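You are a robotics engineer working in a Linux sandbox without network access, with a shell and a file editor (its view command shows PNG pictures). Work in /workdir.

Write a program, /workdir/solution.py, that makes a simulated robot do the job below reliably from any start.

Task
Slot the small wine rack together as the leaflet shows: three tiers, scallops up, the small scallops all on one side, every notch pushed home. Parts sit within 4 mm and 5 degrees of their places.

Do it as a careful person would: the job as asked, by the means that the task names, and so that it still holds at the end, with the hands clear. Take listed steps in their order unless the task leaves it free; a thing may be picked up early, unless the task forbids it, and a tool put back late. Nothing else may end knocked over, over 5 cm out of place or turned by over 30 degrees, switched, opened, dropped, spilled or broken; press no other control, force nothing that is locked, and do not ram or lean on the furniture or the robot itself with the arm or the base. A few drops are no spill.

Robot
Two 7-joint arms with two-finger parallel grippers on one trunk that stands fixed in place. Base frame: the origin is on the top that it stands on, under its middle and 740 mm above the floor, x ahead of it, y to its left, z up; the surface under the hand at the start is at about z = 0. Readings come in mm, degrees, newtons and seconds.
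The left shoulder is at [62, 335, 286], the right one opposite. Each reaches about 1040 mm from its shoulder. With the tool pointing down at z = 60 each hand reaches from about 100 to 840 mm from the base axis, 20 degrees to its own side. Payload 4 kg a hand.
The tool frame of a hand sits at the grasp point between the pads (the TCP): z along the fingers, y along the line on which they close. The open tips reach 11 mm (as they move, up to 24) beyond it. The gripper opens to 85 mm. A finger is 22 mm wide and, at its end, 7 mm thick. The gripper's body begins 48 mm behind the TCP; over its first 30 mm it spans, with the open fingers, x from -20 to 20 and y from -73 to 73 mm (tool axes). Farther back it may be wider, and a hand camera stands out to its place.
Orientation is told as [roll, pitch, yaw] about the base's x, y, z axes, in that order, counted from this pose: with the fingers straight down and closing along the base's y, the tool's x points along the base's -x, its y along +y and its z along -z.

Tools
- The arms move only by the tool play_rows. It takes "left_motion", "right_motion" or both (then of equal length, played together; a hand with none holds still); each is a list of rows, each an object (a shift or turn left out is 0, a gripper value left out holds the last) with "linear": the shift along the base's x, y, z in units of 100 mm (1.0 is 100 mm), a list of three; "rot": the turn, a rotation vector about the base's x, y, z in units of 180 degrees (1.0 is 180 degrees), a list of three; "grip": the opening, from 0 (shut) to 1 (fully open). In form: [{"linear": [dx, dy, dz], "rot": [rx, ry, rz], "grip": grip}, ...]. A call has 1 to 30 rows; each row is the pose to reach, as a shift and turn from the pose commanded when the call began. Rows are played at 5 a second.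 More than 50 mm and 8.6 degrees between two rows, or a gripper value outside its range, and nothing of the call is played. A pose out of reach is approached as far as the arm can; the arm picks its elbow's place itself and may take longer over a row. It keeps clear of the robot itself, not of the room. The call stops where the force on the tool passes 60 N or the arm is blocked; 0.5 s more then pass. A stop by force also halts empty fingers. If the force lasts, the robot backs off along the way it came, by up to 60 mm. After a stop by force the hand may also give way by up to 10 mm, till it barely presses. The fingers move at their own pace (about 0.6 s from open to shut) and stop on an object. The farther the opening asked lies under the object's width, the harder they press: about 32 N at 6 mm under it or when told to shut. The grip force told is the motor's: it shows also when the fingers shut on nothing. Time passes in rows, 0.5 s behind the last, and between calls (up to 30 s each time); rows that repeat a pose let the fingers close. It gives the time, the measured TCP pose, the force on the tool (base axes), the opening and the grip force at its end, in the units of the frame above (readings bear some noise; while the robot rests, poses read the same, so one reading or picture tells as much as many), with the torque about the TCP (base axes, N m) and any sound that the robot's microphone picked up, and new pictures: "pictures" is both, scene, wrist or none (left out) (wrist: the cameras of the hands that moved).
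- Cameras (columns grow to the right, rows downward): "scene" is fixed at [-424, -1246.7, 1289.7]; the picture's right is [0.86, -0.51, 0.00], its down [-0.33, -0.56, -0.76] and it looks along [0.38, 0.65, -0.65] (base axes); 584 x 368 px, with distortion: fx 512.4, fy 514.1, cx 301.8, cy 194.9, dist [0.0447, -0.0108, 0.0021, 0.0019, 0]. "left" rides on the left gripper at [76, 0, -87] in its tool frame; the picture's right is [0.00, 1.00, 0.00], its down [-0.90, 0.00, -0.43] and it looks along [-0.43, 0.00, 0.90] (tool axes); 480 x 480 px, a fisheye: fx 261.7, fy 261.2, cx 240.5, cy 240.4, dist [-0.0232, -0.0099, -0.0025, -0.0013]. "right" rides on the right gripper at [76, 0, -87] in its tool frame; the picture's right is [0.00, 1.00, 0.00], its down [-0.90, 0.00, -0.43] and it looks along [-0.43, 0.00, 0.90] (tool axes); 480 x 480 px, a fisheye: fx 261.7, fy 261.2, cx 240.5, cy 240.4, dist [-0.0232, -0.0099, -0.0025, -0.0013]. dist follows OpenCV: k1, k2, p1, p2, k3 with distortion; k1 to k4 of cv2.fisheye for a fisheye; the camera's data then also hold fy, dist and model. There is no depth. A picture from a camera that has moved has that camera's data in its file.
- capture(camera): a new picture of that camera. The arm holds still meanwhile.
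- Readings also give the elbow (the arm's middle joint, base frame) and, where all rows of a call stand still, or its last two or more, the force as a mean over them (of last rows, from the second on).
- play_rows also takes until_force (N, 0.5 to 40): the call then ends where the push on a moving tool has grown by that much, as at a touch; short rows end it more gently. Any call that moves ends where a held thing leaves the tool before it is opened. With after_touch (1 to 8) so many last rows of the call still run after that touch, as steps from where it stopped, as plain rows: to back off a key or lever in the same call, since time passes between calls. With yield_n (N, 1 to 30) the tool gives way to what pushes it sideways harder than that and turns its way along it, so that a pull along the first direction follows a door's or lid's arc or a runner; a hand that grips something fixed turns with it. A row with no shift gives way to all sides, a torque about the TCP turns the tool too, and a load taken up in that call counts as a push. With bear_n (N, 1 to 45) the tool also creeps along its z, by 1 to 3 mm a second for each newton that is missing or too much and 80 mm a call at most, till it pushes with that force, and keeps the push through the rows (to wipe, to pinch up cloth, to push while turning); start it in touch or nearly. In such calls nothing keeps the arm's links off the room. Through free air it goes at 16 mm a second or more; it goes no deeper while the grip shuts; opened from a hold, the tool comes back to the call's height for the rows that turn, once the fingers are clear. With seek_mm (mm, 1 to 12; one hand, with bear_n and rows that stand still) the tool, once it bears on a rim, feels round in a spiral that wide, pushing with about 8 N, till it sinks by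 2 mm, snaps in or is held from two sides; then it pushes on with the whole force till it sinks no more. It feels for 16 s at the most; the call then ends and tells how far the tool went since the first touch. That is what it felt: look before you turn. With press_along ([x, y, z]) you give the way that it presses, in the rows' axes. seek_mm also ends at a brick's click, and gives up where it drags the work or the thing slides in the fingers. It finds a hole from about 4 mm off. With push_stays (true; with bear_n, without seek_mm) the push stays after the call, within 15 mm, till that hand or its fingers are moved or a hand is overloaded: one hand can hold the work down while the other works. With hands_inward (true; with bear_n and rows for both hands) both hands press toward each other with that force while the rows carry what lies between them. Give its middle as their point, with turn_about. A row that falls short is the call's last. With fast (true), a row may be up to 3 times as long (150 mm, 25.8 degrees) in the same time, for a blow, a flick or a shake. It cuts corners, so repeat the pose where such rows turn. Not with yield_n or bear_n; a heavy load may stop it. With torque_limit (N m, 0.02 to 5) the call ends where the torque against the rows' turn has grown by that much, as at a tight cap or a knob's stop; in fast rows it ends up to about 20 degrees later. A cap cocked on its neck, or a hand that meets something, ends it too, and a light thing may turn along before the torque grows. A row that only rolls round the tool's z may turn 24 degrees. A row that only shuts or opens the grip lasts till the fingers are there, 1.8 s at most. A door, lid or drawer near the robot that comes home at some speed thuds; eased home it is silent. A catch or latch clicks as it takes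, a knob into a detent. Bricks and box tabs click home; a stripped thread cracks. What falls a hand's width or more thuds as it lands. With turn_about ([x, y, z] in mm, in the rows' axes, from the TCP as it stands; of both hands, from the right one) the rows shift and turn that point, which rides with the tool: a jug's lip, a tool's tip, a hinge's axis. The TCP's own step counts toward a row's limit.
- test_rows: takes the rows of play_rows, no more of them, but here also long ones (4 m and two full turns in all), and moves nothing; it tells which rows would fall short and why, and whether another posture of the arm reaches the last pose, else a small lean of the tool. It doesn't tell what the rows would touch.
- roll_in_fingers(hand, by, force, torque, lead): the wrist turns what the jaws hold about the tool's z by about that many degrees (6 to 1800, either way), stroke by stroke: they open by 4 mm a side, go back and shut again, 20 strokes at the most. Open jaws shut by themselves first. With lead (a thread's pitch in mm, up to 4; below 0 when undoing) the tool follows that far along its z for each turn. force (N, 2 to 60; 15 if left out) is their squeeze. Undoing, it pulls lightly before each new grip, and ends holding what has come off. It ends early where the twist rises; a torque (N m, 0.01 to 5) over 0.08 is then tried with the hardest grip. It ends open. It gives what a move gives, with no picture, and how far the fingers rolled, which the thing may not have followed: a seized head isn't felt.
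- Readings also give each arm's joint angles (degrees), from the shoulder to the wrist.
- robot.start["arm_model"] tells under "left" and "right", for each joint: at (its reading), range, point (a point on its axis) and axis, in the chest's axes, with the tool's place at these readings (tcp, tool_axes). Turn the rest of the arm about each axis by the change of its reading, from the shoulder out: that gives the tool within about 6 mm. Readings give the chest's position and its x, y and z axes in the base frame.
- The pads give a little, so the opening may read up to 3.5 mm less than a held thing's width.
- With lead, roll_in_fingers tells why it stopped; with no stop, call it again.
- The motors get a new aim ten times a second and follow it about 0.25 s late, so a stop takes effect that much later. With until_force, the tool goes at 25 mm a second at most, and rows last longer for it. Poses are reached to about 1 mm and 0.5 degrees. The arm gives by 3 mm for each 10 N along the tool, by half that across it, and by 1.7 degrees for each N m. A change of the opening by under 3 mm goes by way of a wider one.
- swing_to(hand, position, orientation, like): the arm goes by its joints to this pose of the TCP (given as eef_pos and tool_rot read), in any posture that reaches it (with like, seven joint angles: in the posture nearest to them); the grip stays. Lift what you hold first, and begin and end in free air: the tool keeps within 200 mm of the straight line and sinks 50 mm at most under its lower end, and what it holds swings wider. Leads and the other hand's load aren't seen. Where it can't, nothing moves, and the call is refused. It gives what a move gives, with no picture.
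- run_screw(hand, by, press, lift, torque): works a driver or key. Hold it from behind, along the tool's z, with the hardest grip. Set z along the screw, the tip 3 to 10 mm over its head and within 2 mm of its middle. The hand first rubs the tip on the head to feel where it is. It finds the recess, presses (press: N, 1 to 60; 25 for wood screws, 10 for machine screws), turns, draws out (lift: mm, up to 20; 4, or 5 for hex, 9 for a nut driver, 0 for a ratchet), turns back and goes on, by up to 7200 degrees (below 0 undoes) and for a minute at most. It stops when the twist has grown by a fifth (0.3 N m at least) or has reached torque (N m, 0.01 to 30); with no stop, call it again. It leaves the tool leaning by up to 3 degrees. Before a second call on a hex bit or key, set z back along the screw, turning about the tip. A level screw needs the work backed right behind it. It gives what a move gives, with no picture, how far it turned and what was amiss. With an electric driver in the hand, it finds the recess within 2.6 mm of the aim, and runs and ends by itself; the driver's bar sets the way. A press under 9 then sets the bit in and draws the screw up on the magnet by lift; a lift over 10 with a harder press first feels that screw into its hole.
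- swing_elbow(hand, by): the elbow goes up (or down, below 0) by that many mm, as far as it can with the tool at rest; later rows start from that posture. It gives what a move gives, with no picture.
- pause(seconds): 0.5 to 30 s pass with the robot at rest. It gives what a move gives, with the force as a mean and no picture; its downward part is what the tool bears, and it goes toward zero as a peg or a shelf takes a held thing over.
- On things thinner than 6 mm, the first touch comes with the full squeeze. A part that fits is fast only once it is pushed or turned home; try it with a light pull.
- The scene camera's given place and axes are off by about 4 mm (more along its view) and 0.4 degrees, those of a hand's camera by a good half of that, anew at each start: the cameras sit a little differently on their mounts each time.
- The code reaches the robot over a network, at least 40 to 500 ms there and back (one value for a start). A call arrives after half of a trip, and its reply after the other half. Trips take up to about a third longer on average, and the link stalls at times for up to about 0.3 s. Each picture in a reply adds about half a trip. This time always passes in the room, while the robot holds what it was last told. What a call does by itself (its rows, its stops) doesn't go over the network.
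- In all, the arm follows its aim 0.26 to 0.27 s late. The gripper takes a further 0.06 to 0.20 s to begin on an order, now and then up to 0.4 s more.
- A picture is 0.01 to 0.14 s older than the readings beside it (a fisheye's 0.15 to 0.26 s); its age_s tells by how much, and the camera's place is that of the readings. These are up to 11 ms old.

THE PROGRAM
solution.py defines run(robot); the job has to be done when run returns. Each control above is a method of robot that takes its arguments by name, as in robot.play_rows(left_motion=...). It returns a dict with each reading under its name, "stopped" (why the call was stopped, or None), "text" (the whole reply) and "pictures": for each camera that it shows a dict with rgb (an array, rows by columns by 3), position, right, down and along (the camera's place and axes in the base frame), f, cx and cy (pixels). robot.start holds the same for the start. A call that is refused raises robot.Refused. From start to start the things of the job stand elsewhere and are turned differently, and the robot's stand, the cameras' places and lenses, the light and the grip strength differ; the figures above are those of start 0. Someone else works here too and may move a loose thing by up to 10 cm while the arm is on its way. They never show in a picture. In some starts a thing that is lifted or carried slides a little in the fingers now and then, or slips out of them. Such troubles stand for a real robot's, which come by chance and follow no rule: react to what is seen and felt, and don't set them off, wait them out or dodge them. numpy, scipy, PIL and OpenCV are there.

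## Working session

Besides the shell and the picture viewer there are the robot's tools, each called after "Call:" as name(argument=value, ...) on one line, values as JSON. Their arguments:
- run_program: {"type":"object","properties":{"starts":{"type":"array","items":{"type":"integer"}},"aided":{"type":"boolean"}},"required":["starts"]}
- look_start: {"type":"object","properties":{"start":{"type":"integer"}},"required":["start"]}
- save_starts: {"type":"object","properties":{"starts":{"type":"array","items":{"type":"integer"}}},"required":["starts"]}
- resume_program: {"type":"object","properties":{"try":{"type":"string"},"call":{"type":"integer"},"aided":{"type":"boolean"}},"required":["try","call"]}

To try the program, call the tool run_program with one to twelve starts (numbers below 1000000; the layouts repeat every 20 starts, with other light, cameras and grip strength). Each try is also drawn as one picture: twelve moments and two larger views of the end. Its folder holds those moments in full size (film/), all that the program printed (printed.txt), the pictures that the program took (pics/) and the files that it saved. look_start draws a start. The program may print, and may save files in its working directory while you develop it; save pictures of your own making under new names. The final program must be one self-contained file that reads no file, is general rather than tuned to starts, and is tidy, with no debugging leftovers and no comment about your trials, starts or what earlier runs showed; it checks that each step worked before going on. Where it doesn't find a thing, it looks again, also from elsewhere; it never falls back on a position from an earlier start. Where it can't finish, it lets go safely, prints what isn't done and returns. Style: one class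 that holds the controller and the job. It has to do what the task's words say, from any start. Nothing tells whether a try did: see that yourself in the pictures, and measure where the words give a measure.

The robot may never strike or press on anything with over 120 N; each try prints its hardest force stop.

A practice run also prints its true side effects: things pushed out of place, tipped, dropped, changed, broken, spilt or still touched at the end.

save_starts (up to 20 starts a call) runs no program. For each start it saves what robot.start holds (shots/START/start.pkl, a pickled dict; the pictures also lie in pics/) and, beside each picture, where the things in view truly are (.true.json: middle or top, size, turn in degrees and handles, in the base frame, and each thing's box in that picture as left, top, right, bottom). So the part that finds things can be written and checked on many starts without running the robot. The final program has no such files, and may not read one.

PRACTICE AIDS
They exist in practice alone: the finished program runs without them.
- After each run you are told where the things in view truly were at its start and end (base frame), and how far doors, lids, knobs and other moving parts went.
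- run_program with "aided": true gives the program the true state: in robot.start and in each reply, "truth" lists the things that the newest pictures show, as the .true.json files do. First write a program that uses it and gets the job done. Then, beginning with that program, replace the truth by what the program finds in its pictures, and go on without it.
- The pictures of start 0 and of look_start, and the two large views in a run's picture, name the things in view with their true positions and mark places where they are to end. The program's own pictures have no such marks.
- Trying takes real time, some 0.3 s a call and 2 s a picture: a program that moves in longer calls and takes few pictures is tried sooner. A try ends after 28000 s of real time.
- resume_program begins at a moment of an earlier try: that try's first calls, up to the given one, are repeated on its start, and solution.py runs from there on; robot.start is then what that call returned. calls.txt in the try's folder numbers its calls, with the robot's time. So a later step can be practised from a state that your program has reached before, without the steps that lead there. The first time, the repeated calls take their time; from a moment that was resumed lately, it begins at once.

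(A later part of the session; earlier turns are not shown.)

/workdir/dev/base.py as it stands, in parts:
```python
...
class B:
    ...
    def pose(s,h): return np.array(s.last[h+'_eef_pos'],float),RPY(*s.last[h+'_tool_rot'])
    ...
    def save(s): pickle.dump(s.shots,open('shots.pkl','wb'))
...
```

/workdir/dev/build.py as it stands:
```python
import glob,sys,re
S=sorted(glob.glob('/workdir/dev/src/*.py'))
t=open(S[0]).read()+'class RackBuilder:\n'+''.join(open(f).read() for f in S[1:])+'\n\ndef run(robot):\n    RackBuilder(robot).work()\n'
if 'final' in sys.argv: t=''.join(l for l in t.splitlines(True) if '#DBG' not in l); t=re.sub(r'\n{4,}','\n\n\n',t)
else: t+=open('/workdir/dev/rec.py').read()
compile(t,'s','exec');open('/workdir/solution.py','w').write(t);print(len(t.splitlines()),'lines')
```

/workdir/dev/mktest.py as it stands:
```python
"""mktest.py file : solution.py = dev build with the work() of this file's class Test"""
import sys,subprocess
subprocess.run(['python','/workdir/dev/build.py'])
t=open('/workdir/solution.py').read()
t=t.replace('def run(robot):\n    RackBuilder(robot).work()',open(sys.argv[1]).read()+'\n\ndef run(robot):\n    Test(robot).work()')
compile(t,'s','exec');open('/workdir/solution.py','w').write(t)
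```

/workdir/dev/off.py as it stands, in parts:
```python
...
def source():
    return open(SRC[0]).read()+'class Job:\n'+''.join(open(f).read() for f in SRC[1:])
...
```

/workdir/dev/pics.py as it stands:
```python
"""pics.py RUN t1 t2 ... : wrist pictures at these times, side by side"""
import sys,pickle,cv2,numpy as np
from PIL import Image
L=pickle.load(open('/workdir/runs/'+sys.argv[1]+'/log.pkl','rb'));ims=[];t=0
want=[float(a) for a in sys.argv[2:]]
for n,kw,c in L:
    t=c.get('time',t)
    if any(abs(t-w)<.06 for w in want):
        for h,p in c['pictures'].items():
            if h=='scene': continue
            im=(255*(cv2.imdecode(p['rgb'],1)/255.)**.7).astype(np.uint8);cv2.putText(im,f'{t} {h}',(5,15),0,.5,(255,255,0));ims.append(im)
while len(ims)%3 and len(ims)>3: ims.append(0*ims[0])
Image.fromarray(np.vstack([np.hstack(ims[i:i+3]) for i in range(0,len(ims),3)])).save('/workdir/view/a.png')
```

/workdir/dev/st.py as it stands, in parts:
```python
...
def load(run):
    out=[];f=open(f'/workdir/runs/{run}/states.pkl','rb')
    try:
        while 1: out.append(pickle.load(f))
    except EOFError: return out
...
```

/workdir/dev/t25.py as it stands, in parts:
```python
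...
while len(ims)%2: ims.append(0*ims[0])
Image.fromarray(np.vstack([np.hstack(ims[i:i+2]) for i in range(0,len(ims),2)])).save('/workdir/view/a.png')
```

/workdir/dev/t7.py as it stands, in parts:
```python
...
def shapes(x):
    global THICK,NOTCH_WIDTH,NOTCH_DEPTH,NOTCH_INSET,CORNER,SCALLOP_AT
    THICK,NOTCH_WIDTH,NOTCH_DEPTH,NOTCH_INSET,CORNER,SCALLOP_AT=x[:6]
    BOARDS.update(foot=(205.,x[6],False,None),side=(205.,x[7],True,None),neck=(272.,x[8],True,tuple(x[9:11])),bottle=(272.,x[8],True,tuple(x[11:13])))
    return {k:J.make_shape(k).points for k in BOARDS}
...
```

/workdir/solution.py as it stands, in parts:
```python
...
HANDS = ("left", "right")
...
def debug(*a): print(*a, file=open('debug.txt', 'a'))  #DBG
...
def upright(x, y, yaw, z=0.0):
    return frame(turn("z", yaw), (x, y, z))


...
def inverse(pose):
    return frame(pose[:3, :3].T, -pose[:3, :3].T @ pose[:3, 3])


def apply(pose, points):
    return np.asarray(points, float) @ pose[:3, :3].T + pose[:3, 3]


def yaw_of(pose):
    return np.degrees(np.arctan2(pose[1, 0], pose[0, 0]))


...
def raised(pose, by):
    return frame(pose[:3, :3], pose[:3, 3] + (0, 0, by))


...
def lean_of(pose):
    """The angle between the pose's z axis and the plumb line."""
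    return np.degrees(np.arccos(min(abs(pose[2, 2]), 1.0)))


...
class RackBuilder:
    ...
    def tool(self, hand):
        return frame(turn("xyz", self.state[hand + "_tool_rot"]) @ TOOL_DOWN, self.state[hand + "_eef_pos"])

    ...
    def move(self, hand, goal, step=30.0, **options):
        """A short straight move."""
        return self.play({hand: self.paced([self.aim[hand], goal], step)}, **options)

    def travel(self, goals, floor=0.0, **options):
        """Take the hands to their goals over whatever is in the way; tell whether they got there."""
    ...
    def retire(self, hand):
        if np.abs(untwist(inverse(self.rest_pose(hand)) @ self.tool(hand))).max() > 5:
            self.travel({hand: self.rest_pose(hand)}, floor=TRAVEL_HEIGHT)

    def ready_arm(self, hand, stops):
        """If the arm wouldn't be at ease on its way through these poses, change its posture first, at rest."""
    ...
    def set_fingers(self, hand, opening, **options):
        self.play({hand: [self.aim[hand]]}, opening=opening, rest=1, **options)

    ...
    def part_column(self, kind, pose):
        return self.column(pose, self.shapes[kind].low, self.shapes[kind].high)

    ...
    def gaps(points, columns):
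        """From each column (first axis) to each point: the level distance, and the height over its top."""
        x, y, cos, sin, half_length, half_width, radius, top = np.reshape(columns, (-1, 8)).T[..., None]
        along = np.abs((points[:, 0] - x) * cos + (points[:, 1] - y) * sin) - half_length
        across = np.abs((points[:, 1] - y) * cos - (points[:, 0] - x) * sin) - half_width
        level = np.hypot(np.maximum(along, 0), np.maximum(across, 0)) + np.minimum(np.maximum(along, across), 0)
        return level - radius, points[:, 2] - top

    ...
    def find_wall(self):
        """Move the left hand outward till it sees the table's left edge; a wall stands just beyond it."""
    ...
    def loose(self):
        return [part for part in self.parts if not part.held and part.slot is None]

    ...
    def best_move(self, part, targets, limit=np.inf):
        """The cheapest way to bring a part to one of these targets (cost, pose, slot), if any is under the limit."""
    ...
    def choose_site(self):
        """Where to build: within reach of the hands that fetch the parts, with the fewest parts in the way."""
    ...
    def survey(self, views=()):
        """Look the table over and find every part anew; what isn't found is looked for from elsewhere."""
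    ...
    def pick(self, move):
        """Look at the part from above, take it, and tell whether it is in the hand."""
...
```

```bash
cd /workdir/dev; python ev.py 015 | cut -c1-2500
```

```text
43 u | S12 | u | S12 | done 427.6 0
44 u | u | S12 | park | slide(303.1 side right: [-0.1 -4.1  0.1]) | slide(361.4 neck left: [ -0.6 -30.1  -0.1]) | slide(393.1 bottle left: [ 0.3 -3.1  0.8]) | u | S12 | done 460.8 0
45 u | S12 | u | slide(169.7 side left: [-1.7 -5.6  1.1]) | u | STOP(262.0 bottle left 275.8 stopped in row 11 (left hand): the held thing left the to) | ASTRAY 275.8 left [  44.6 -273.2   48.     0.3    0.4    1.4] [-3.4, 2.7, -4.0, 132.7, 0.8 | PUTBACK 275.8 False [301.3 328.5 173.1] | S10 | u | S11 | pick?(344.0 bottle left 0.66 4016) | ASTRAY 369.9 left [ 1.6 -1.  -9.3  0.4  0.2  0.3] [-28.5, 22.0, -11.0, 132.6, 10.2, 25.8,  | touched [  0.4  -0.8 -52.5   0.2   0.2   0.3] [-0.2, -0.2, 6.5] | u | S11 | S11 | pick?(430.5 bottle left 0.52 4362) | ASTRAY 458.1 left [-0.1 -0.5 -9.6  0.3  0.3  0.2] [-26.9, 21.6, -9.6, 133.1, 8.6, 25.5, 7. | touched [ -0.3  -0.5 -42.5   0.3   0.3   0.2] [-0.6, 1.1, 3.6] | u | u | S11 | S11 | pick?(522.5 bottle left 0.66 4347) | ASTRAY 550.8 left [ 0.4 -0.  -9.5  0.2  0.1  0.1] [-28.2, 21.8, -11.0, 132.8, 9.8, 25.9, 5 | touched [  0.3  -0.  -36.4   0.1   0.    0.1] [-0.5, 0.5, 4.7] | u | u | S11 | S11 | pick?(612.0 bottle left 0.61 5079) | ASTRAY 633.6 left [ 1.7 -0.5 -9.7  0.1  0.2  0.2] [-31.3, 20.3, -12.6, 136.2, 10.7, 24.0,  | touched [  1.3  -0.  -53.6   0.2   0.4   0.2] [0.6, 0.8, 3.2] | u | u | S11 | S11 | pick?(696.2 bottle left 0.63 5157) | ASTRAY 724.9 left [ -1.6   0.9 -11.   -0.2   0.4   0.2] [-21.4, 29.0, -6.8, 120.0, 8.1, 45 | touched [ -9.6   1.2 -42.2   0.    0.3   0.1] [1.5, 0.1, 4.5] | u | S11 | S11 | pick?(786.3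 bottle left 0.59 4665) | ASTRAY 811.0 left [ -1.9   0.4 -10.   -0.1  -0.    0.2] [-31.1, 30.8, -20.2, 119.4, 16.4,  | touched [ -8.3   0.4 -36.   -0.4   0.1   0.3] [1.0, 0.6, 4.1] | u | u | S11 | S11 | pick?(875.8 bottle left 0.73 4676) | ASTRAY 903.3 left [ 3.5 -0.6 -9.5 -0.   0.9  0.1] [-31.1, 20.2, -12.4, 136.6, 10.3, 23.2,  | touched [  2.   -0.2 -48.2   0.1   0.5   0.1] [-1.9, 1.0, 6.6] | u | u | S11 | S11 | pick?(965.1 bottle left 0.71 2709) | touched [ -1.    0.  -27.3   0.1   0.    0.1] [-0.3, 0.9, 2.6] | u | FALLEN bottle [332.  418.7   9. ] [-0.  1.  0.] 0.62 | S11 | FALLEN bottle [332.  418.7   9. ] [-0.  1.  0.] 0.62 | S11 | park | pick?(1055.2 bottle left 0.35 7368) | u | u | FALLEN bottle [331.9 418.8   9. ] [-0.  1.  0.] 0.63 | S11 | FALLEN bottle [331.9 418.7   9. ] [-0.  1.  0.] 0.62 | S11 | park | pick?(1143.6 bottle left 0.4 6612) | u | FALLEN bottle [332.1 418.9   9. ] [-0.  1. -0.] 0.62 | S11 | FALLEN bottle [332.1 418.8   9. ] [-0.  1. -0.] 0.59 | S11 | park | pick?(1223.7 bottle left 0.35 7287) | u | FALLEN bottle [331.8 418.7   9. ] [-0.  1. -0.] 0.64 | S11 | FALLEN bottle [33
46 u | S12 | u | u | S12 | done 447.4 0
47 S12 | park | width 0.0 | u | S12 | S12 | done 524.8 0
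48 S12 | slide(123.8 bottle left: [-0.2 -3.5  0.5]) | slide(267.4 side left: [  1.2 -15.2  -0.6]) | S12 | done 420.8 0
49 S12 | u | u | S12 | done 480.1 0
50 u | S12 | width 0.0 | S12 | slide(205.4 bottle right: [ 0.1 -0.6  2.7]) | stuck(205.4 bottle right) | pick?(299.1 neck left 0.85 201) | STOP(362.4 side right 378.6 stopped in row 7 (right hand): the held thing left the to) | ASTRAY 378.6 right [-204.9 -164.4  143.6   22.2    0.2   83. ] [-22.2, 5.3, -28.3, 123.2,  | PUTBACK 378.6 False [ 257.4 -313.5  213.4] | u | S12 | u | u | S12 | done 602.4 0
51 S12 | park | u | u | S12 | done 523.3 0
52 u | S12 | park | u | S12 | done 500.6 0
53 u | S12 | park | u | u | S12 | done 502.1 0
54 u | S12 | park | slide(120.5 foot left: [ 0.2 -3.1 -0.4]) | slide(145.2 neck left: [-0.9 -5.3  1.1]) | u | u | S12 | done 512.4 0
```

```bash
cd /workdir/dev; grep -v "lying?\|calib\|UNW\|slot \|  seat\|  down\|  bear\|  held" ../runs/015_start45/debug.txt | cut -c1-200 | sed -n '12,24p;58,130p'; cat > sv.py <<'E'
"""sv.py RUN time [indices]: survey views of the find dump nearest to this time"""
import sys,st,numpy as np,cv2
from PIL import Image
run=sys.argv[1];D=[d for d in st.load(run) if d[0]=='find'];d=min(D,key=lambda d:abs(d[1]-float(sys.argv[2])))
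ns,B,views=st.at(run,d);print(d[1],len(views))
idx=[int(a) for a in sys.argv[3:]] or range(len(views));S=480 if sys.argv[3:] else 280;n=3 if sys.argv[3:] else 5
ims=[]
for i in idx:
    im=cv2.resize(np.uint8(255*(views[i].image/255)**.7),(S,S),interpolation=cv2.INTER_AREA);cv2.putText(im,str(i),(5,15),0,.5,(255,255,0));ims.append(im)
while len(ims)%n and len(ims)>n: ims.append(0*ims[0])
Image.fromarray(np.vstack([np.hstack(ims[i:i+n]) for i in range(0,len(ims),n)])).save('/workdir/view/a.png')
E
python sv.py 015_start45 305 0 2 4 6 8 12
```

```text
  pick 210.3 [-0.2  0.4  0.   0.   0.   0. ] 0.8 surprise 0
  misfit 227.6 [0.2 0.3 0.1]
  pick 241.3 [-1.  -0.4  0.  -0.   0.  -0.1] 0.82 surprise 0
  misfit 258.8 [0.5 0.6 0.4]
  ASTRAY 266.4 left [ 1.2 -1.3  3.6  0.2  0.   0.3] [-40.3, 16.7, 6.2, 123.9, -2.5, 39.4, 35.7]
  pick 266.4 [-0.3  0.3  0.  -0.   0.  -0. ] 0.86 surprise 0
  STOP 275.8 stopped in row 11 (left hand): the held thing left the tool; the commanded pose is now the measured one
  ASTRAY 275.8 left [  44.6 -273.2   48.     0.3    0.4    1.4] [-3.4, 2.7, -4.0, 132.7, 0.8, 44.4, -14.9]
  PUTBACK 275.8 False [301.3 328.5 173.1]
survey 304.2 10 [('s', 301, -368), ('s', 272, -238), ('b', 333, 428)] 0.71
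survey 344.0 11 [('s', 272, -238), ('s', 301, -368), ('b', 333, 428), ('n', 408, 473)] 0.58
  pick 366.9 [-0.1 -0.3  0.  -0.   0.   0. ] 0.66 surprise 4016
  ASTRAY 369.9 left [ 1.6 -1.  -9.3  0.4  0.2  0.3] [-28.5, 22.0, -11.0, 132.6, 10.2, 25.8, 6.2]
  pick 990.1 [-0.5 -0.4  0.  -0.   0.   0. ] 0.71 surprise 2709
  touched [ -1.    0.  -27.3   0.1   0.    0.1] [-0.3, 0.9, 2.6]
FALLEN bottle [332.  418.7   9. ] [-0.  1.  0.] 0.62
survey 1020.6 11 [('s', 301, -368), ('s', 272, -238), ('n', 409, 476), ('b', 332, 419)] 0.62
FALLEN bottle [332.  418.7   9. ] [-0.  1.  0.] 0.62
survey 1055.2 11 [('s', 272, -238), ('s', 301, -368), ('n', 409, 477), ('b', 332, 419)] 0.62
MOVE 1055.2 bottle left [332.  418.7] -> [300.  391.1   9. ] 180 PARK hold [128.8  18.9  54.7] 30 30 6.2
  pick 1079.6 [ 0.1 -0.  -0.3  0.   0.1  0. ] 0.35 surprise 7368
FALLEN bottle [331.9 418.8   9. ] [-0.  1.  0.] 0.63
survey 1108.7 11 [('s', 301, -368), ('s', 272, -238), ('n', 409, 477), ('b', 332, 419)] 0.63
FALLEN bottle [331.9 418.7   9. ] [-0.  1.  0.] 0.62
survey 1143.6 11 [('s', 272, -238), ('s', 301, -368), ('n', 409, 476), ('b', 332, 419)] 0.62
MOVE 1143.6 bottle left [331.9 418.7] -> [224.6 548.3   9. ] 45 PARK hold [128.8  19.   51.7] 20 20 8.1
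  pick 1165.2 [ 0.   0.  -0.2 -0.   0.1 -0. ] 0.4 surprise 6612
FALLEN bottle [332.1 418.9   9. ] [-0.  1. -0.] 0.62
survey 1191.5 11 [('s', 301, -368), ('s', 272, -238), ('n', 409, 477), ('b', 332, 419)] 0.62
FALLEN bottle [332.1 418.8   9. ] [-0.  1. -0.] 0.59
survey 1223.7 11 [('s', 272, -238), ('s', 301, -368), ('n', 410, 477), ('b', 332, 419)] 0.59
MOVE 1223.7 bottle left [332.1 418.8] -> [300.  391.1   9. ] 180 PARK hold [128.8  18.9  54.7] 30 30 9.2
  pick 1249.9 [ 0.3 -0.   0.1 -0.   0.1  0. ] 0.35 surprise 7287
FALLEN bottle [331.8 418.7   9. ] [-0.  1. -0.] 0.64
survey 1276.5 11 [('s', 301, -368), ('s', 272, -238), ('n', 409, 476), ('b', 332, 419)] 0.64
FALLEN bottle [331.9 418.7   9. ] [-0.  1.  0.] 0.62
survey 1311.1 11 [('s', 272, -238), ('s', 301, -368), ('n', 409, 477), ('b', 332, 419)] 0.62
MOVE 1311.1 bottle right [331.9 418.7] -> [320.  331.1   9. ] 180 PARK hold [128.8  19.   -8.1] 20 20 9.6
  pick 1335.3 [-0.6  0.  -0.2 -0.   0.1  0. ] 0.64 surprise 5905
  RIGHT 1345.5 [0. 0. 0. 0. 0. 0.] 0.32 w 14.5 [73.3 60.4 -9.  55.1  3.9 45.3 12.5]
  SET [-1.1  0.3  1.8  0.2  0.4 -0.2] [0.6, -1.2, -1.6] stopped in row 15 (right hand): the force on the tool changed by as much as was asked; the commanded pose now lies on the row's line, as far alo
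FALLEN bottle [320.6 333.9   9. ] [-0.  1. -0.] 0.63
survey 1390.2 11 [('s', 301, -368), ('s', 272, -238), ('n', 410, 477), ('b', 321, 334)] 0.63
FALLEN bottle [320.5 333.8   9. ] [-0.  1.  0.] 0.61
survey 1425.4 11 [('s', 272, -238), ('s', 301, -368), ('n', 410, 477), ('b', 321, 334)] 0.61
MOVE 1425.4 bottle left [320.5 333.8] -> [300.  351.1   9. ] 180 PARK hold [-128.8   18.9   54.7] 30 30 6.2
  pick 1448.2 [ 0.2  0.  -0.9 -0.  -0.1 -0. ] 0.57 surprise 1087
  RIGHT 1457.4 [0. 0. 0. 0. 0. 0.] 0.22 w 15.0 [-32.7  40.9  -5.5 106.7 -29.7  51.5 -39.7]
  SET [ 1.   0.8  0.2 -0.1 -0.1 -0.3] [-0.9, 0.3, -1.0] stopped in row 14 (left hand): the force on the tool changed by as much as was asked; the commanded pose now lies on the row's line, as far alon
FALLEN bottle [300.  350.2   9. ] [-0.  1.  0.] 0.85
FALLEN bottle [183.3 333.5   9. ] [-0.6 -0.8  0. ] 0.73
survey 1497.3 12 [('s', 301, -368), ('s', 272, -238), ('n', 410, 476), ('b', 300, 350), ('b', 183, 334)] 0.73
MOVE 1497.3 bottle left [300.  350.2] -> [300.  391.1   9. ] 180 PARK hold [128.8  18.9  54.7] 30 30 7.4
  pick 1517.4 [-0.1  0.  -0.6 -0.   0.2 -0. ] 0.91 surprise 0
  RIGHT 1526.7 [-0.3 -0.4  0.1  0.2  0.3  0.3] 0.73 w 14.1 [-63.3  29.7   1.8 142.3 -22.1  37.6  -4.8]
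  ASTRAY 1530.7 left [  8.   10.7 -20.4   0.2  -5.1  -0.1] [-59.2, 5.6, -8.4, 144.8, -4.1, 33.8, -35.7]
  PUTBACK 1530.7 True [181.8 453.8 123.3]
FALLEN bottle [300.1 349.8   9. ] [-0.  1.  0.] 0.82
FALLEN bottle [183.3 333.4   9. ] [-0.6 -0.8  0. ] 0.68
survey 1569.3 12 [('s', 301, -368), ('s', 272, -238), ('n', 410, 476), ('b', 300, 350), ('b', 183, 333)] 0.68
MOVE 1569.3 bottle left [300.1 349.8] -> [164.6 568.3   9. ] 45 PARK hold [128.8  18.1  57.1] 40 40 8.8
  pick 1598.9 [ 0.3 -0.  -0.3 -0.   0.1  0. ] 0.87 surprise 0
  RIGHT 1608.2 [-1.4 -0.8 -1.1  0.2  0.3  0.3] 0.69 w 14.5 [-54.4  38.4  19.5 136.1 -29.1  51.4  10.7]
  SET [-0.6 -0.8 -0.7  0.3  0.5  0.5] [-0.1, 0.2, 0.8] stopped in row 15 (left hand): the force on the tool changed by as much as was asked; the commanded pose now lies on the row's line, as far along
FALLEN bottle [258.1 576.9   9. ] [ 0.7 -0.7 -0. ] 0.81
FALLEN bottle [183.2 333.6   9. ] [-0.6 -0.8  0. ] 0.72
survey 1653.6 12 [('s', 301, -368), ('s', 272, -238), ('n', 410, 476), ('b', 258, 577), ('b', 183, 334)] 0.72
MOVE 1653.6 bottle right [258.1 576.9] -> [440.  -87.1   0. ] 180 PARK hold [-128.8   18.1   57.1] 40 50 7.8
  pick 1682.2 [ 0.3  0.   0.5 -0.  -0.2  0. ] 0.91 surprise 0
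  RIGHT 1691.6 [-0.4 -0.6 -0.   0.   0.1 -0.4] 0.69 w 14.3 [ 54.   78.6 -49.6  37.   12.2  56.4  68.1]
  RIGHT 1701.6 [-0.1 -0.8 -0.3  1.9  0.  -0.3] 0.71 w 14.9 [  35.3   43.2   21.5   77.7  -16.7   62.2 -101.3]
  RIGHT 1704.7 [-0.2 -1.7 -0.3 -3.1  0.3 -0.5] 0.71 w 14.0 [ -9.5  54.2 -11.6  92.7 -56.4  54.1 -44. ]
  SET [-0.3 -0.8  2.5  0.1 -0.1  0. ] [-0.6, 0.5, 0.4] stopped in row 5 (right hand): the force on the tool changed by as much as was asked; the commanded pose now lies on the row's line, as far along
FALLEN bottle [183.2 333.5   9. ] [-0.6 -0.8  0. ] 0.72
survey 1736.6 12 [('s', 301, -368), ('s', 272, -238), ('b', 441, -87), ('n', 409, 476), ('b', 183, 333)] 0.72
  pick 1751.5 [-0.1  0.2  0.  -0.   0.  -0. ] 0.88 surprise 0
  misfit 1769.0 [0.1 0.2 0.7]
  pick 1786.8 [ 0.4  0.5  0.   0.   0.  -0.1] 0.79 surprise 0
  misfit 1807.4 [0.2 0.4 0.8]
MOVE 1811.7 bottle left [183.2 333.5] -> [ 320.  -205.3    9. ] 0 PARK hold [128.8  18.9 -11.1] 30 30 10.1
  pick 1819.4 [ 0.2 -0.   0.4  0.   0.1  0. ] 0.79 surprise 0
  RIGHT 1829.7 [0. 0. 0. 0. 0. 0.] 0.31 w 15.8 [ -7.3  33.2   7.  128.8 -33.5  46.6 -12.8]
  ROUTE fault (6.461013308786111, (-40, 0), -0.5)
  STOP 1832.5 stopped in row 4 (left hand): the held thing left the tool; the commanded pose is now the measured one
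  ASTRAY 1832.5 left [ 465.9 -152.   -37.5    8.5  -29.3   32.7] [-5.2, 22.6, 9.9, 125.5, -27.6, 59.0, -21.5]
  PUTBACK 1832.5 False [296.8 271.7 140.4]
304.2 14
```

View /workdir/view/a.png

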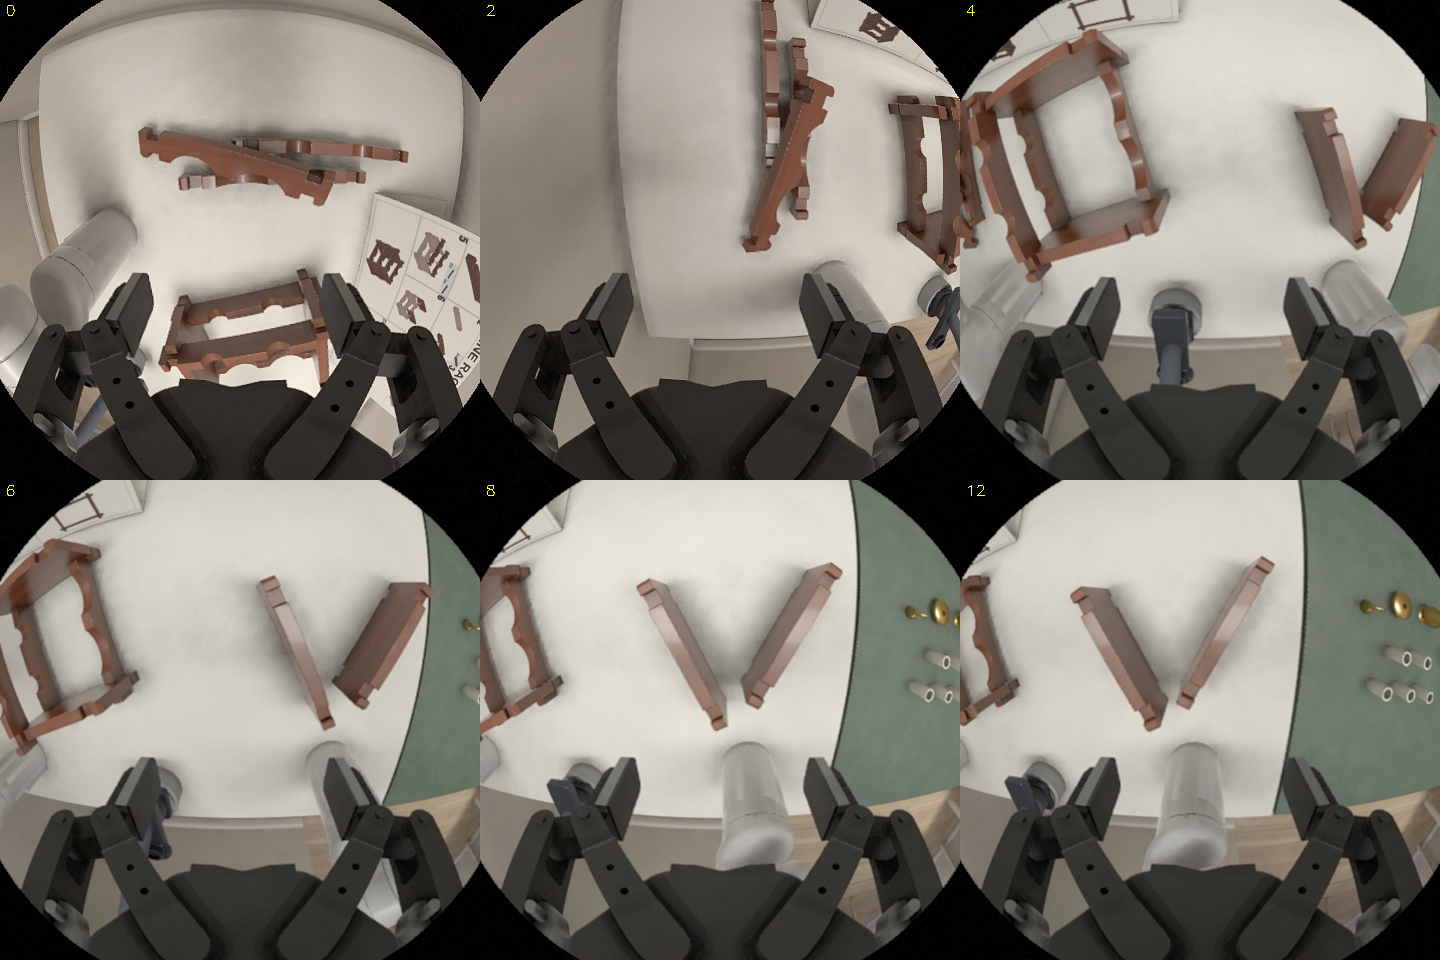

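```bash
cd /workdir/dev; cat > x3.py <<'E'
class Test(RackBuilder):
    DROPS=3
    def drop(self,kind,rng):
        best=None
        parts=[p for p in self.loose() if p.kind==kind and lean_of(p.pose)<3 and p.match>.65 and not getattr(p,'fallen',0)];rng.shuffle(parts)
        for part in parts:
            others=[o for o in self.loose() if o is not part and np.linalg.norm((o.pose-part.pose)[:2,3])<330]
            if not others: continue
            spots=[]
            for _ in range(6):
                o=others[rng.integers(len(others))]
                spots.append((rng.random(),upright(o.pose[0,3]+rng.normal()*30,o.pose[1,3]+rng.normal()*25,yaw_of(part.pose)+rng.normal()*25,130),None))
            best=self.best_move(part,spots,19.9)
            if best: break
        if best is None: debug('no drop',kind);return
        m=best;hand,part=m.hand,m.part;self.retire(HANDS[hand=='left']);self.ready_arm(hand,[m.source@m.hold,m.target@m.hold]);self.just_surveyed=True
        if not self.pick(m): return
        self.move(hand,raised(self.aim[hand],30),15.0)
        cols=np.array([self.part_column(p.kind,p.pose) for p in self.parts if not p.held])
        under=cols[self.gaps(apply(m.target,self.shapes[kind].hull),cols)[0].min(axis=1)<18,-1].max(initial=0)
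        self.travel({hand:raised(m.target,under+30+rng.random()*40-130)@inverse(part.pose)})
        self.parts=[p for p in self.parts if p is not part]
        self.set_fingers(hand,45);self.move(hand,raised(self.aim[hand],60),18.0)
        debug('DROPPED',kind,m.target[:3,3])
    def build(self):
        self.survey(self.find_wall());self.choose_site();rng=np.random.default_rng(int(self.table_left*7+self.tool('left')[0,3]*100))
        for k in rng.permutation(['side',rng.choice(['neck','bottle']),rng.choice(['foot','side','neck','bottle'])])[:self.DROPS]:
            self.drop(str(k),rng);self.survey()
        raise RuntimeError('test over')
    def work(self):
        np.set_printoptions(precision=1, suppress=True, linewidth=200, legacy='1.25')
        try: self.build()
        except RuntimeError as e: print(e)
    def find_lying(self,*a): return None
E
python mktest.py x3.py; cp ../solution.py sol_x3.py; python pics.py 015_start45 1345.5 1457.4 1829.7
```

```text
1565 lines
```

Call:
run_program(starts=[0,5,6,7,8,9])

```text
start 0: the program ran to its end; ended at 223 s after 72 calls; force stops 0; side effects: none; picture: runs/016_start0/film.png
truly, at the start (base frame, mm): low foot middle [270.0, 131.0, 17.0], turned -26.0 degrees; low foot middle [162.0, -197.0, 17.0], turned 14.0 degrees; neck rail middle [234.0, -40.0, 22.0], turned 29.0 degrees; bottle rail middle [383.0, 451.0, 22.0], turned 10.0 degrees; tall side middle [368.0, -307.0, 51.0], turned -1.0 degrees; tall side middle [342.0, -346.0, 51.0], turned 1.0 degrees; neck rail middle [265.0, 225.0, 22.0], turned 175.0 degrees; bottle rail middle [260.0, 273.0, 22.0], turned 0.0 degrees; tall side middle [325.0, -417.0, 51.0], turned -12.0 degrees; tall side middle [236.0, -515.0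, 51.0], turned -1.0 degrees; neck rail middle [382.0, 326.0, 22.0], turned -2.0 degrees; bottle rail middle [372.0, 373.0, 22.0], turned 4.0 degrees; leaflet middle [527.0, 19.0, 133.0], turned -87.0 degrees
truly, at the end (base frame, mm): low foot middle [270.0, 131.0, 17.0], turned -26.0 degrees; low foot middle [307.0, -255.0, 17.0], turned 21.0 degrees; neck rail middle [234.0, -40.0, 22.0], turned 29.0 degrees; bottle rail middle [383.0, 451.0, 22.0], turned 10.0 degrees; tall side middle [367.0, -306.0, 51.0], turned -1.0 degrees; tall side middle [331.0, -443.0, 27.0], turned 18.0 degrees; neck rail middle [265.0, 225.0, 22.0], turned 175.0 degrees; bottle rail middle [260.0, 273.0, 22.0], turned 0.0 degrees; tall side middle [315.0, -452.0, 9.0], turned -15.0 degrees; tall side middle [234.0, -527.0, 51.0], turned -10.0 degrees; neck rail middle [274.0, 201.0, 22.0], turned -7.0 degrees; bottle rail middle [372.0, 373.0, 22.0], turned 4.0 degrees; leaflet middle [527.0, 19.0, 133.0], turned -87.0 degrees
test over

start 5: the program ran to its end; ended at 255 s after 101 calls; force stops 0; side effects: none; picture: runs/016_start5/film.png
truly, at the start (base frame, mm): low foot middle [323.0, 180.0, 17.0], turned 178.0 degrees; low foot middle [376.0, 99.0, 17.0], turned -1.0 degrees; neck rail middle [273.0, 257.0, 22.0], turned 17.0 degrees; bottle rail middle [320.0, 335.0, 22.0], turned 0.0 degrees; tall side middle [326.0, -28.0, 51.0], turned 20.0 degrees; tall side middle [277.0, -119.0, 51.0], turned -13.0 degrees; neck rail middle [298.0, 380.0, 22.0], turned -4.0 degrees; bottle rail middle [335.0, 429.0, 22.0], turned 2.0 degrees; tall side middle [272.0, -239.0, 51.0], turned 26.0 degrees; tall side middle [301.0, -369.0, 51.0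], turned -28.0 degrees; neck rail middle [409.0, 473.0, 22.0], turned 1.0 degrees; bottle rail middle [286.0, 557.0, 22.0], turned -167.0 degrees; leaflet middle [601.0, 193.0, 133.0], turned -91.0 degrees
truly, at the end (base frame, mm): low foot middle [323.0, 180.0, 17.0], turned 178.0 degrees; low foot middle [376.0, 107.0, 17.0], turned -6.0 degrees; neck rail middle [200.0, 15.0, 9.0], turned 29.0 degrees; bottle rail middle [320.0, 335.0, 22.0], turned 0.0 degrees; tall side middle [293.0, -225.0, 25.0], turned -40.0 degrees; tall side middle [292.0, -72.0, 9.0], turned -7.0 degrees; neck rail middle [298.0, 380.0, 22.0], turned -4.0 degrees; bottle rail middle [424.0, 558.0, 22.0], turned 8.0 degrees; tall side middle [285.0, -289.0, 9.0], turned 5.0 degrees; tall side middle [289.0, -427.0, 9.0], turned -13.0 degrees; neck rail middle [409.0, 473.0, 22.0], turned 1.0 degrees; bottle rail middle [286.0, 557.0, 22.0], turned -167.0 degrees; leaflet middle [601.0, 193.0, 133.0], turned -91.0 degrees
test over

start 6: the program ran to its end; ended at 318 s after 96 calls; force stops 0; side effects: none; picture: runs/016_start6/film.png
truly, at the start (base frame, mm): low foot middle [245.0, -138.0, 17.0], turned 176.0 degrees; low foot middle [244.0, -249.0, 17.0], turned -9.0 degrees; neck rail middle [284.0, 27.0, 22.0], turned -3.0 degrees; bottle rail middle [359.0, 74.0, 22.0], turned 1.0 degrees; tall side middle [221.0, -386.0, 51.0], turned 0.0 degrees; tall side middle [355.0, -476.0, 51.0], turned -1.0 degrees; neck rail middle [313.0, 122.0, 22.0], turned 0.0 degrees; bottle rail middle [376.0, 179.0, 22.0], turned -7.0 degrees; tall side middle [326.0, -524.0, 51.0], turned -2.0 degrees; tall side middle [292.0, -594.0, 51.0], turned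 4.0 degrees; neck rail middle [334.0, 238.0, 22.0], turned 2.0 degrees; bottle rail middle [349.0, 354.0, 22.0], turned 169.0 degrees; leaflet middle [583.0, -262.0, 133.0], turned -91.0 degrees
truly, at the end (base frame, mm): low foot middle [314.0, -87.0, 17.0], turned 175.0 degrees; low foot middle [244.0, -249.0, 17.0], turned -9.0 degrees; neck rail middle [284.0, 27.0, 22.0], turned -3.0 degrees; bottle rail middle [359.0, 74.0, 22.0], turned 1.0 degrees; tall side middle [221.0, -386.0, 51.0], turned 0.0 degrees; tall side middle [247.0, -448.0, 9.0], turned 1.0 degrees; neck rail middle [369.0, 284.0, 9.0], turned 4.0 degrees; bottle rail middle [376.0, 179.0, 22.0], turned -7.0 degrees; tall side middle [327.0, -592.0, 23.0], turned 1.0 degrees; tall side middle [294.0, -660.0, 9.0], turned 1.0 degrees; neck rail middle [334.0, 238.0, 22.0], turned 2.0 degrees; bottle rail middle [349.0, 354.0, 22.0], turned 169.0 degrees; leaflet middle [583.0, -262.0, 133.0], turned -91.0 degrees
test over

start 7: the program ran to its end; ended at 270 s after 83 calls; force stops 0; side effects: none; picture: runs/016_start7/film.png
truly, at the start (base frame, mm): low foot middle [279.0, 3.0, 17.0], turned -172.0 degrees; low foot middle [322.0, -252.0, 17.0], turned -3.0 degrees; neck rail middle [246.0, -129.0, 22.0], turned 39.0 degrees; bottle rail middle [250.0, 140.0, 22.0], turned 2.0 degrees; tall side middle [257.0, -328.0, 51.0], turned -3.0 degrees; tall side middle [301.0, -375.0, 51.0], turned 2.0 degrees; neck rail middle [262.0, 201.0, 22.0], turned -5.0 degrees; bottle rail middle [300.0, 57.0, 22.0], turned -177.0 degrees; tall side middle [314.0, -455.0, 51.0], turned 2.0 degrees; tall side middle [272.0, -568.0, 51.0], turned 31.0 degrees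; neck rail middle [314.0, 410.0, 22.0], turned 12.0 degrees; bottle rail middle [270.0, 295.0, 22.0], turned -2.0 degrees; leaflet middle [579.0, -179.0, 133.0], turned -92.0 degrees
truly, at the end (base frame, mm): low foot middle [279.0, 3.0, 17.0], turned -172.0 degrees; low foot middle [322.0, -252.0, 17.0], turned -3.0 degrees; neck rail middle [246.0, -129.0, 22.0], turned 39.0 degrees; bottle rail middle [280.0, -1.0, 56.0], turned 4.0 degrees; tall side middle [356.0, -548.0, 9.0], turned -19.0 degrees; tall side middle [301.0, -375.0, 51.0], turned 2.0 degrees; neck rail middle [262.0, 201.0, 22.0], turned -5.0 degrees; bottle rail middle [300.0, 57.0, 22.0], turned -177.0 degrees; tall side middle [314.0, -454.0, 51.0], turned 1.0 degrees; tall side middle [269.0, -410.0, 51.0], turned 1.0 degrees; neck rail middle [314.0, 410.0, 22.0], turned 12.0 degrees; bottle rail middle [270.0, 295.0, 22.0], turned -2.0 degrees; leaflet middle [579.0, -179.0, 133.0], turned -92.0 degrees
test over

start 8: the program ran to its end; ended at 353 s after 93 calls; force stops 0; side effects: none; picture: runs/016_start8/film.png
truly, at the start (base frame, mm): low foot middle [259.0, -40.0, 17.0], turned 42.0 degrees; low foot middle [215.0, -164.0, 17.0], turned 14.0 degrees; neck rail middle [335.0, 115.0, 22.0], turned 13.0 degrees; bottle rail middle [320.0, 185.0, 22.0], turned 0.0 degrees; tall side middle [337.0, -248.0, 51.0], turned -4.0 degrees; tall side middle [221.0, -328.0, 51.0], turned 19.0 degrees; neck rail middle [407.0, 238.0, 22.0], turned -2.0 degrees; bottle rail middle [335.0, 289.0, 22.0], turned 1.0 degrees; tall side middle [307.0, -421.0, 51.0], turned 5.0 degrees; tall side middle [233.0, -496.0, 51.0], turned 5.0 degrees; neck rail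 middle [339.0, 342.0, 22.0], turned -2.0 degrees; bottle rail middle [324.0, 458.0, 22.0], turned -151.0 degrees; leaflet middle [572.0, -158.0, 133.0], turned -93.0 degrees
truly, at the end (base frame, mm): low foot middle [258.0, -51.0, 17.0], turned 36.0 degrees; low foot middle [215.0, -165.0, 17.0], turned 13.0 degrees; neck rail middle [335.0, 114.0, 22.0], turned 14.0 degrees; bottle rail middle [320.0, 185.0, 22.0], turned 0.0 degrees; tall side middle [337.0, -248.0, 51.0], turned -4.0 degrees; tall side middle [221.0, -328.0, 51.0], turned 19.0 degrees; neck rail middle [407.0, 237.0, 22.0], turned -2.0 degrees; bottle rail middle [335.0, 289.0, 22.0], turned 1.0 degrees; tall side middle [210.0, -141.0, 51.0], turned 10.0 degrees; tall side middle [233.0, -496.0, 51.0], turned 5.0 degrees; neck rail middle [355.0, 36.0, 23.0], turned 10.0 degrees; bottle rail middle [323.0, 195.0, 53.0], turned -147.0 degrees; leaflet middle [573.0, -159.0, 133.0], turned -93.0 degrees
test over

start 9: the program ran to its end; ended at 321 s after 91 calls; force stops 0; side effects: none; picture: runs/016_start9/film.png
truly, at the start (base frame, mm): low foot middle [311.0, 110.0, 17.0], turned -172.0 degrees; low foot middle [226.0, -49.0, 17.0], turned 110.0 degrees; neck rail middle [236.0, 186.0, 22.0], turned 173.0 degrees; bottle rail middle [297.0, 241.0, 22.0], turned -2.0 degrees; tall side middle [331.0, -212.0, 51.0], turned -19.0 degrees; tall side middle [291.0, -286.0, 51.0], turned 4.0 degrees; neck rail middle [412.0, 283.0, 22.0], turned -2.0 degrees; bottle rail middle [372.0, 353.0, 22.0], turned 1.0 degrees; tall side middle [272.0, -353.0, 51.0], turned 11.0 degrees; tall side middle [207.0, -460.0, 51.0], turned 24.0 degrees; neck rail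 middle [341.0, 418.0, 22.0], turned 1.0 degrees; bottle rail middle [337.0, 519.0, 22.0], turned -18.0 degrees; leaflet middle [571.0, -33.0, 133.0], turned -90.0 degrees
truly, at the end (base frame, mm): low foot middle [311.0, 110.0, 17.0], turned -172.0 degrees; low foot middle [226.0, -49.0, 17.0], turned 110.0 degrees; neck rail middle [236.0, 186.0, 22.0], turned 173.0 degrees; bottle rail middle [297.0, 241.0, 22.0], turned -2.0 degrees; tall side middle [331.0, -212.0, 51.0], turned -19.0 degrees; tall side middle [291.0, -286.0, 51.0], turned 4.0 degrees; neck rail middle [412.0, 283.0, 22.0], turned -2.0 degrees; bottle rail middle [270.0, 197.0, 66.0], turned 15.0 degrees; tall side middle [272.0, -353.0, 51.0], turned 11.0 degrees; tall side middle [256.0, -275.0, 153.0], turned 26.0 degrees; bottle rail middle [337.0, 519.0, 22.0], turned -18.0 degrees; leaflet middle [571.0, -33.0, 133.0], turned -90.0 degrees
test over
```

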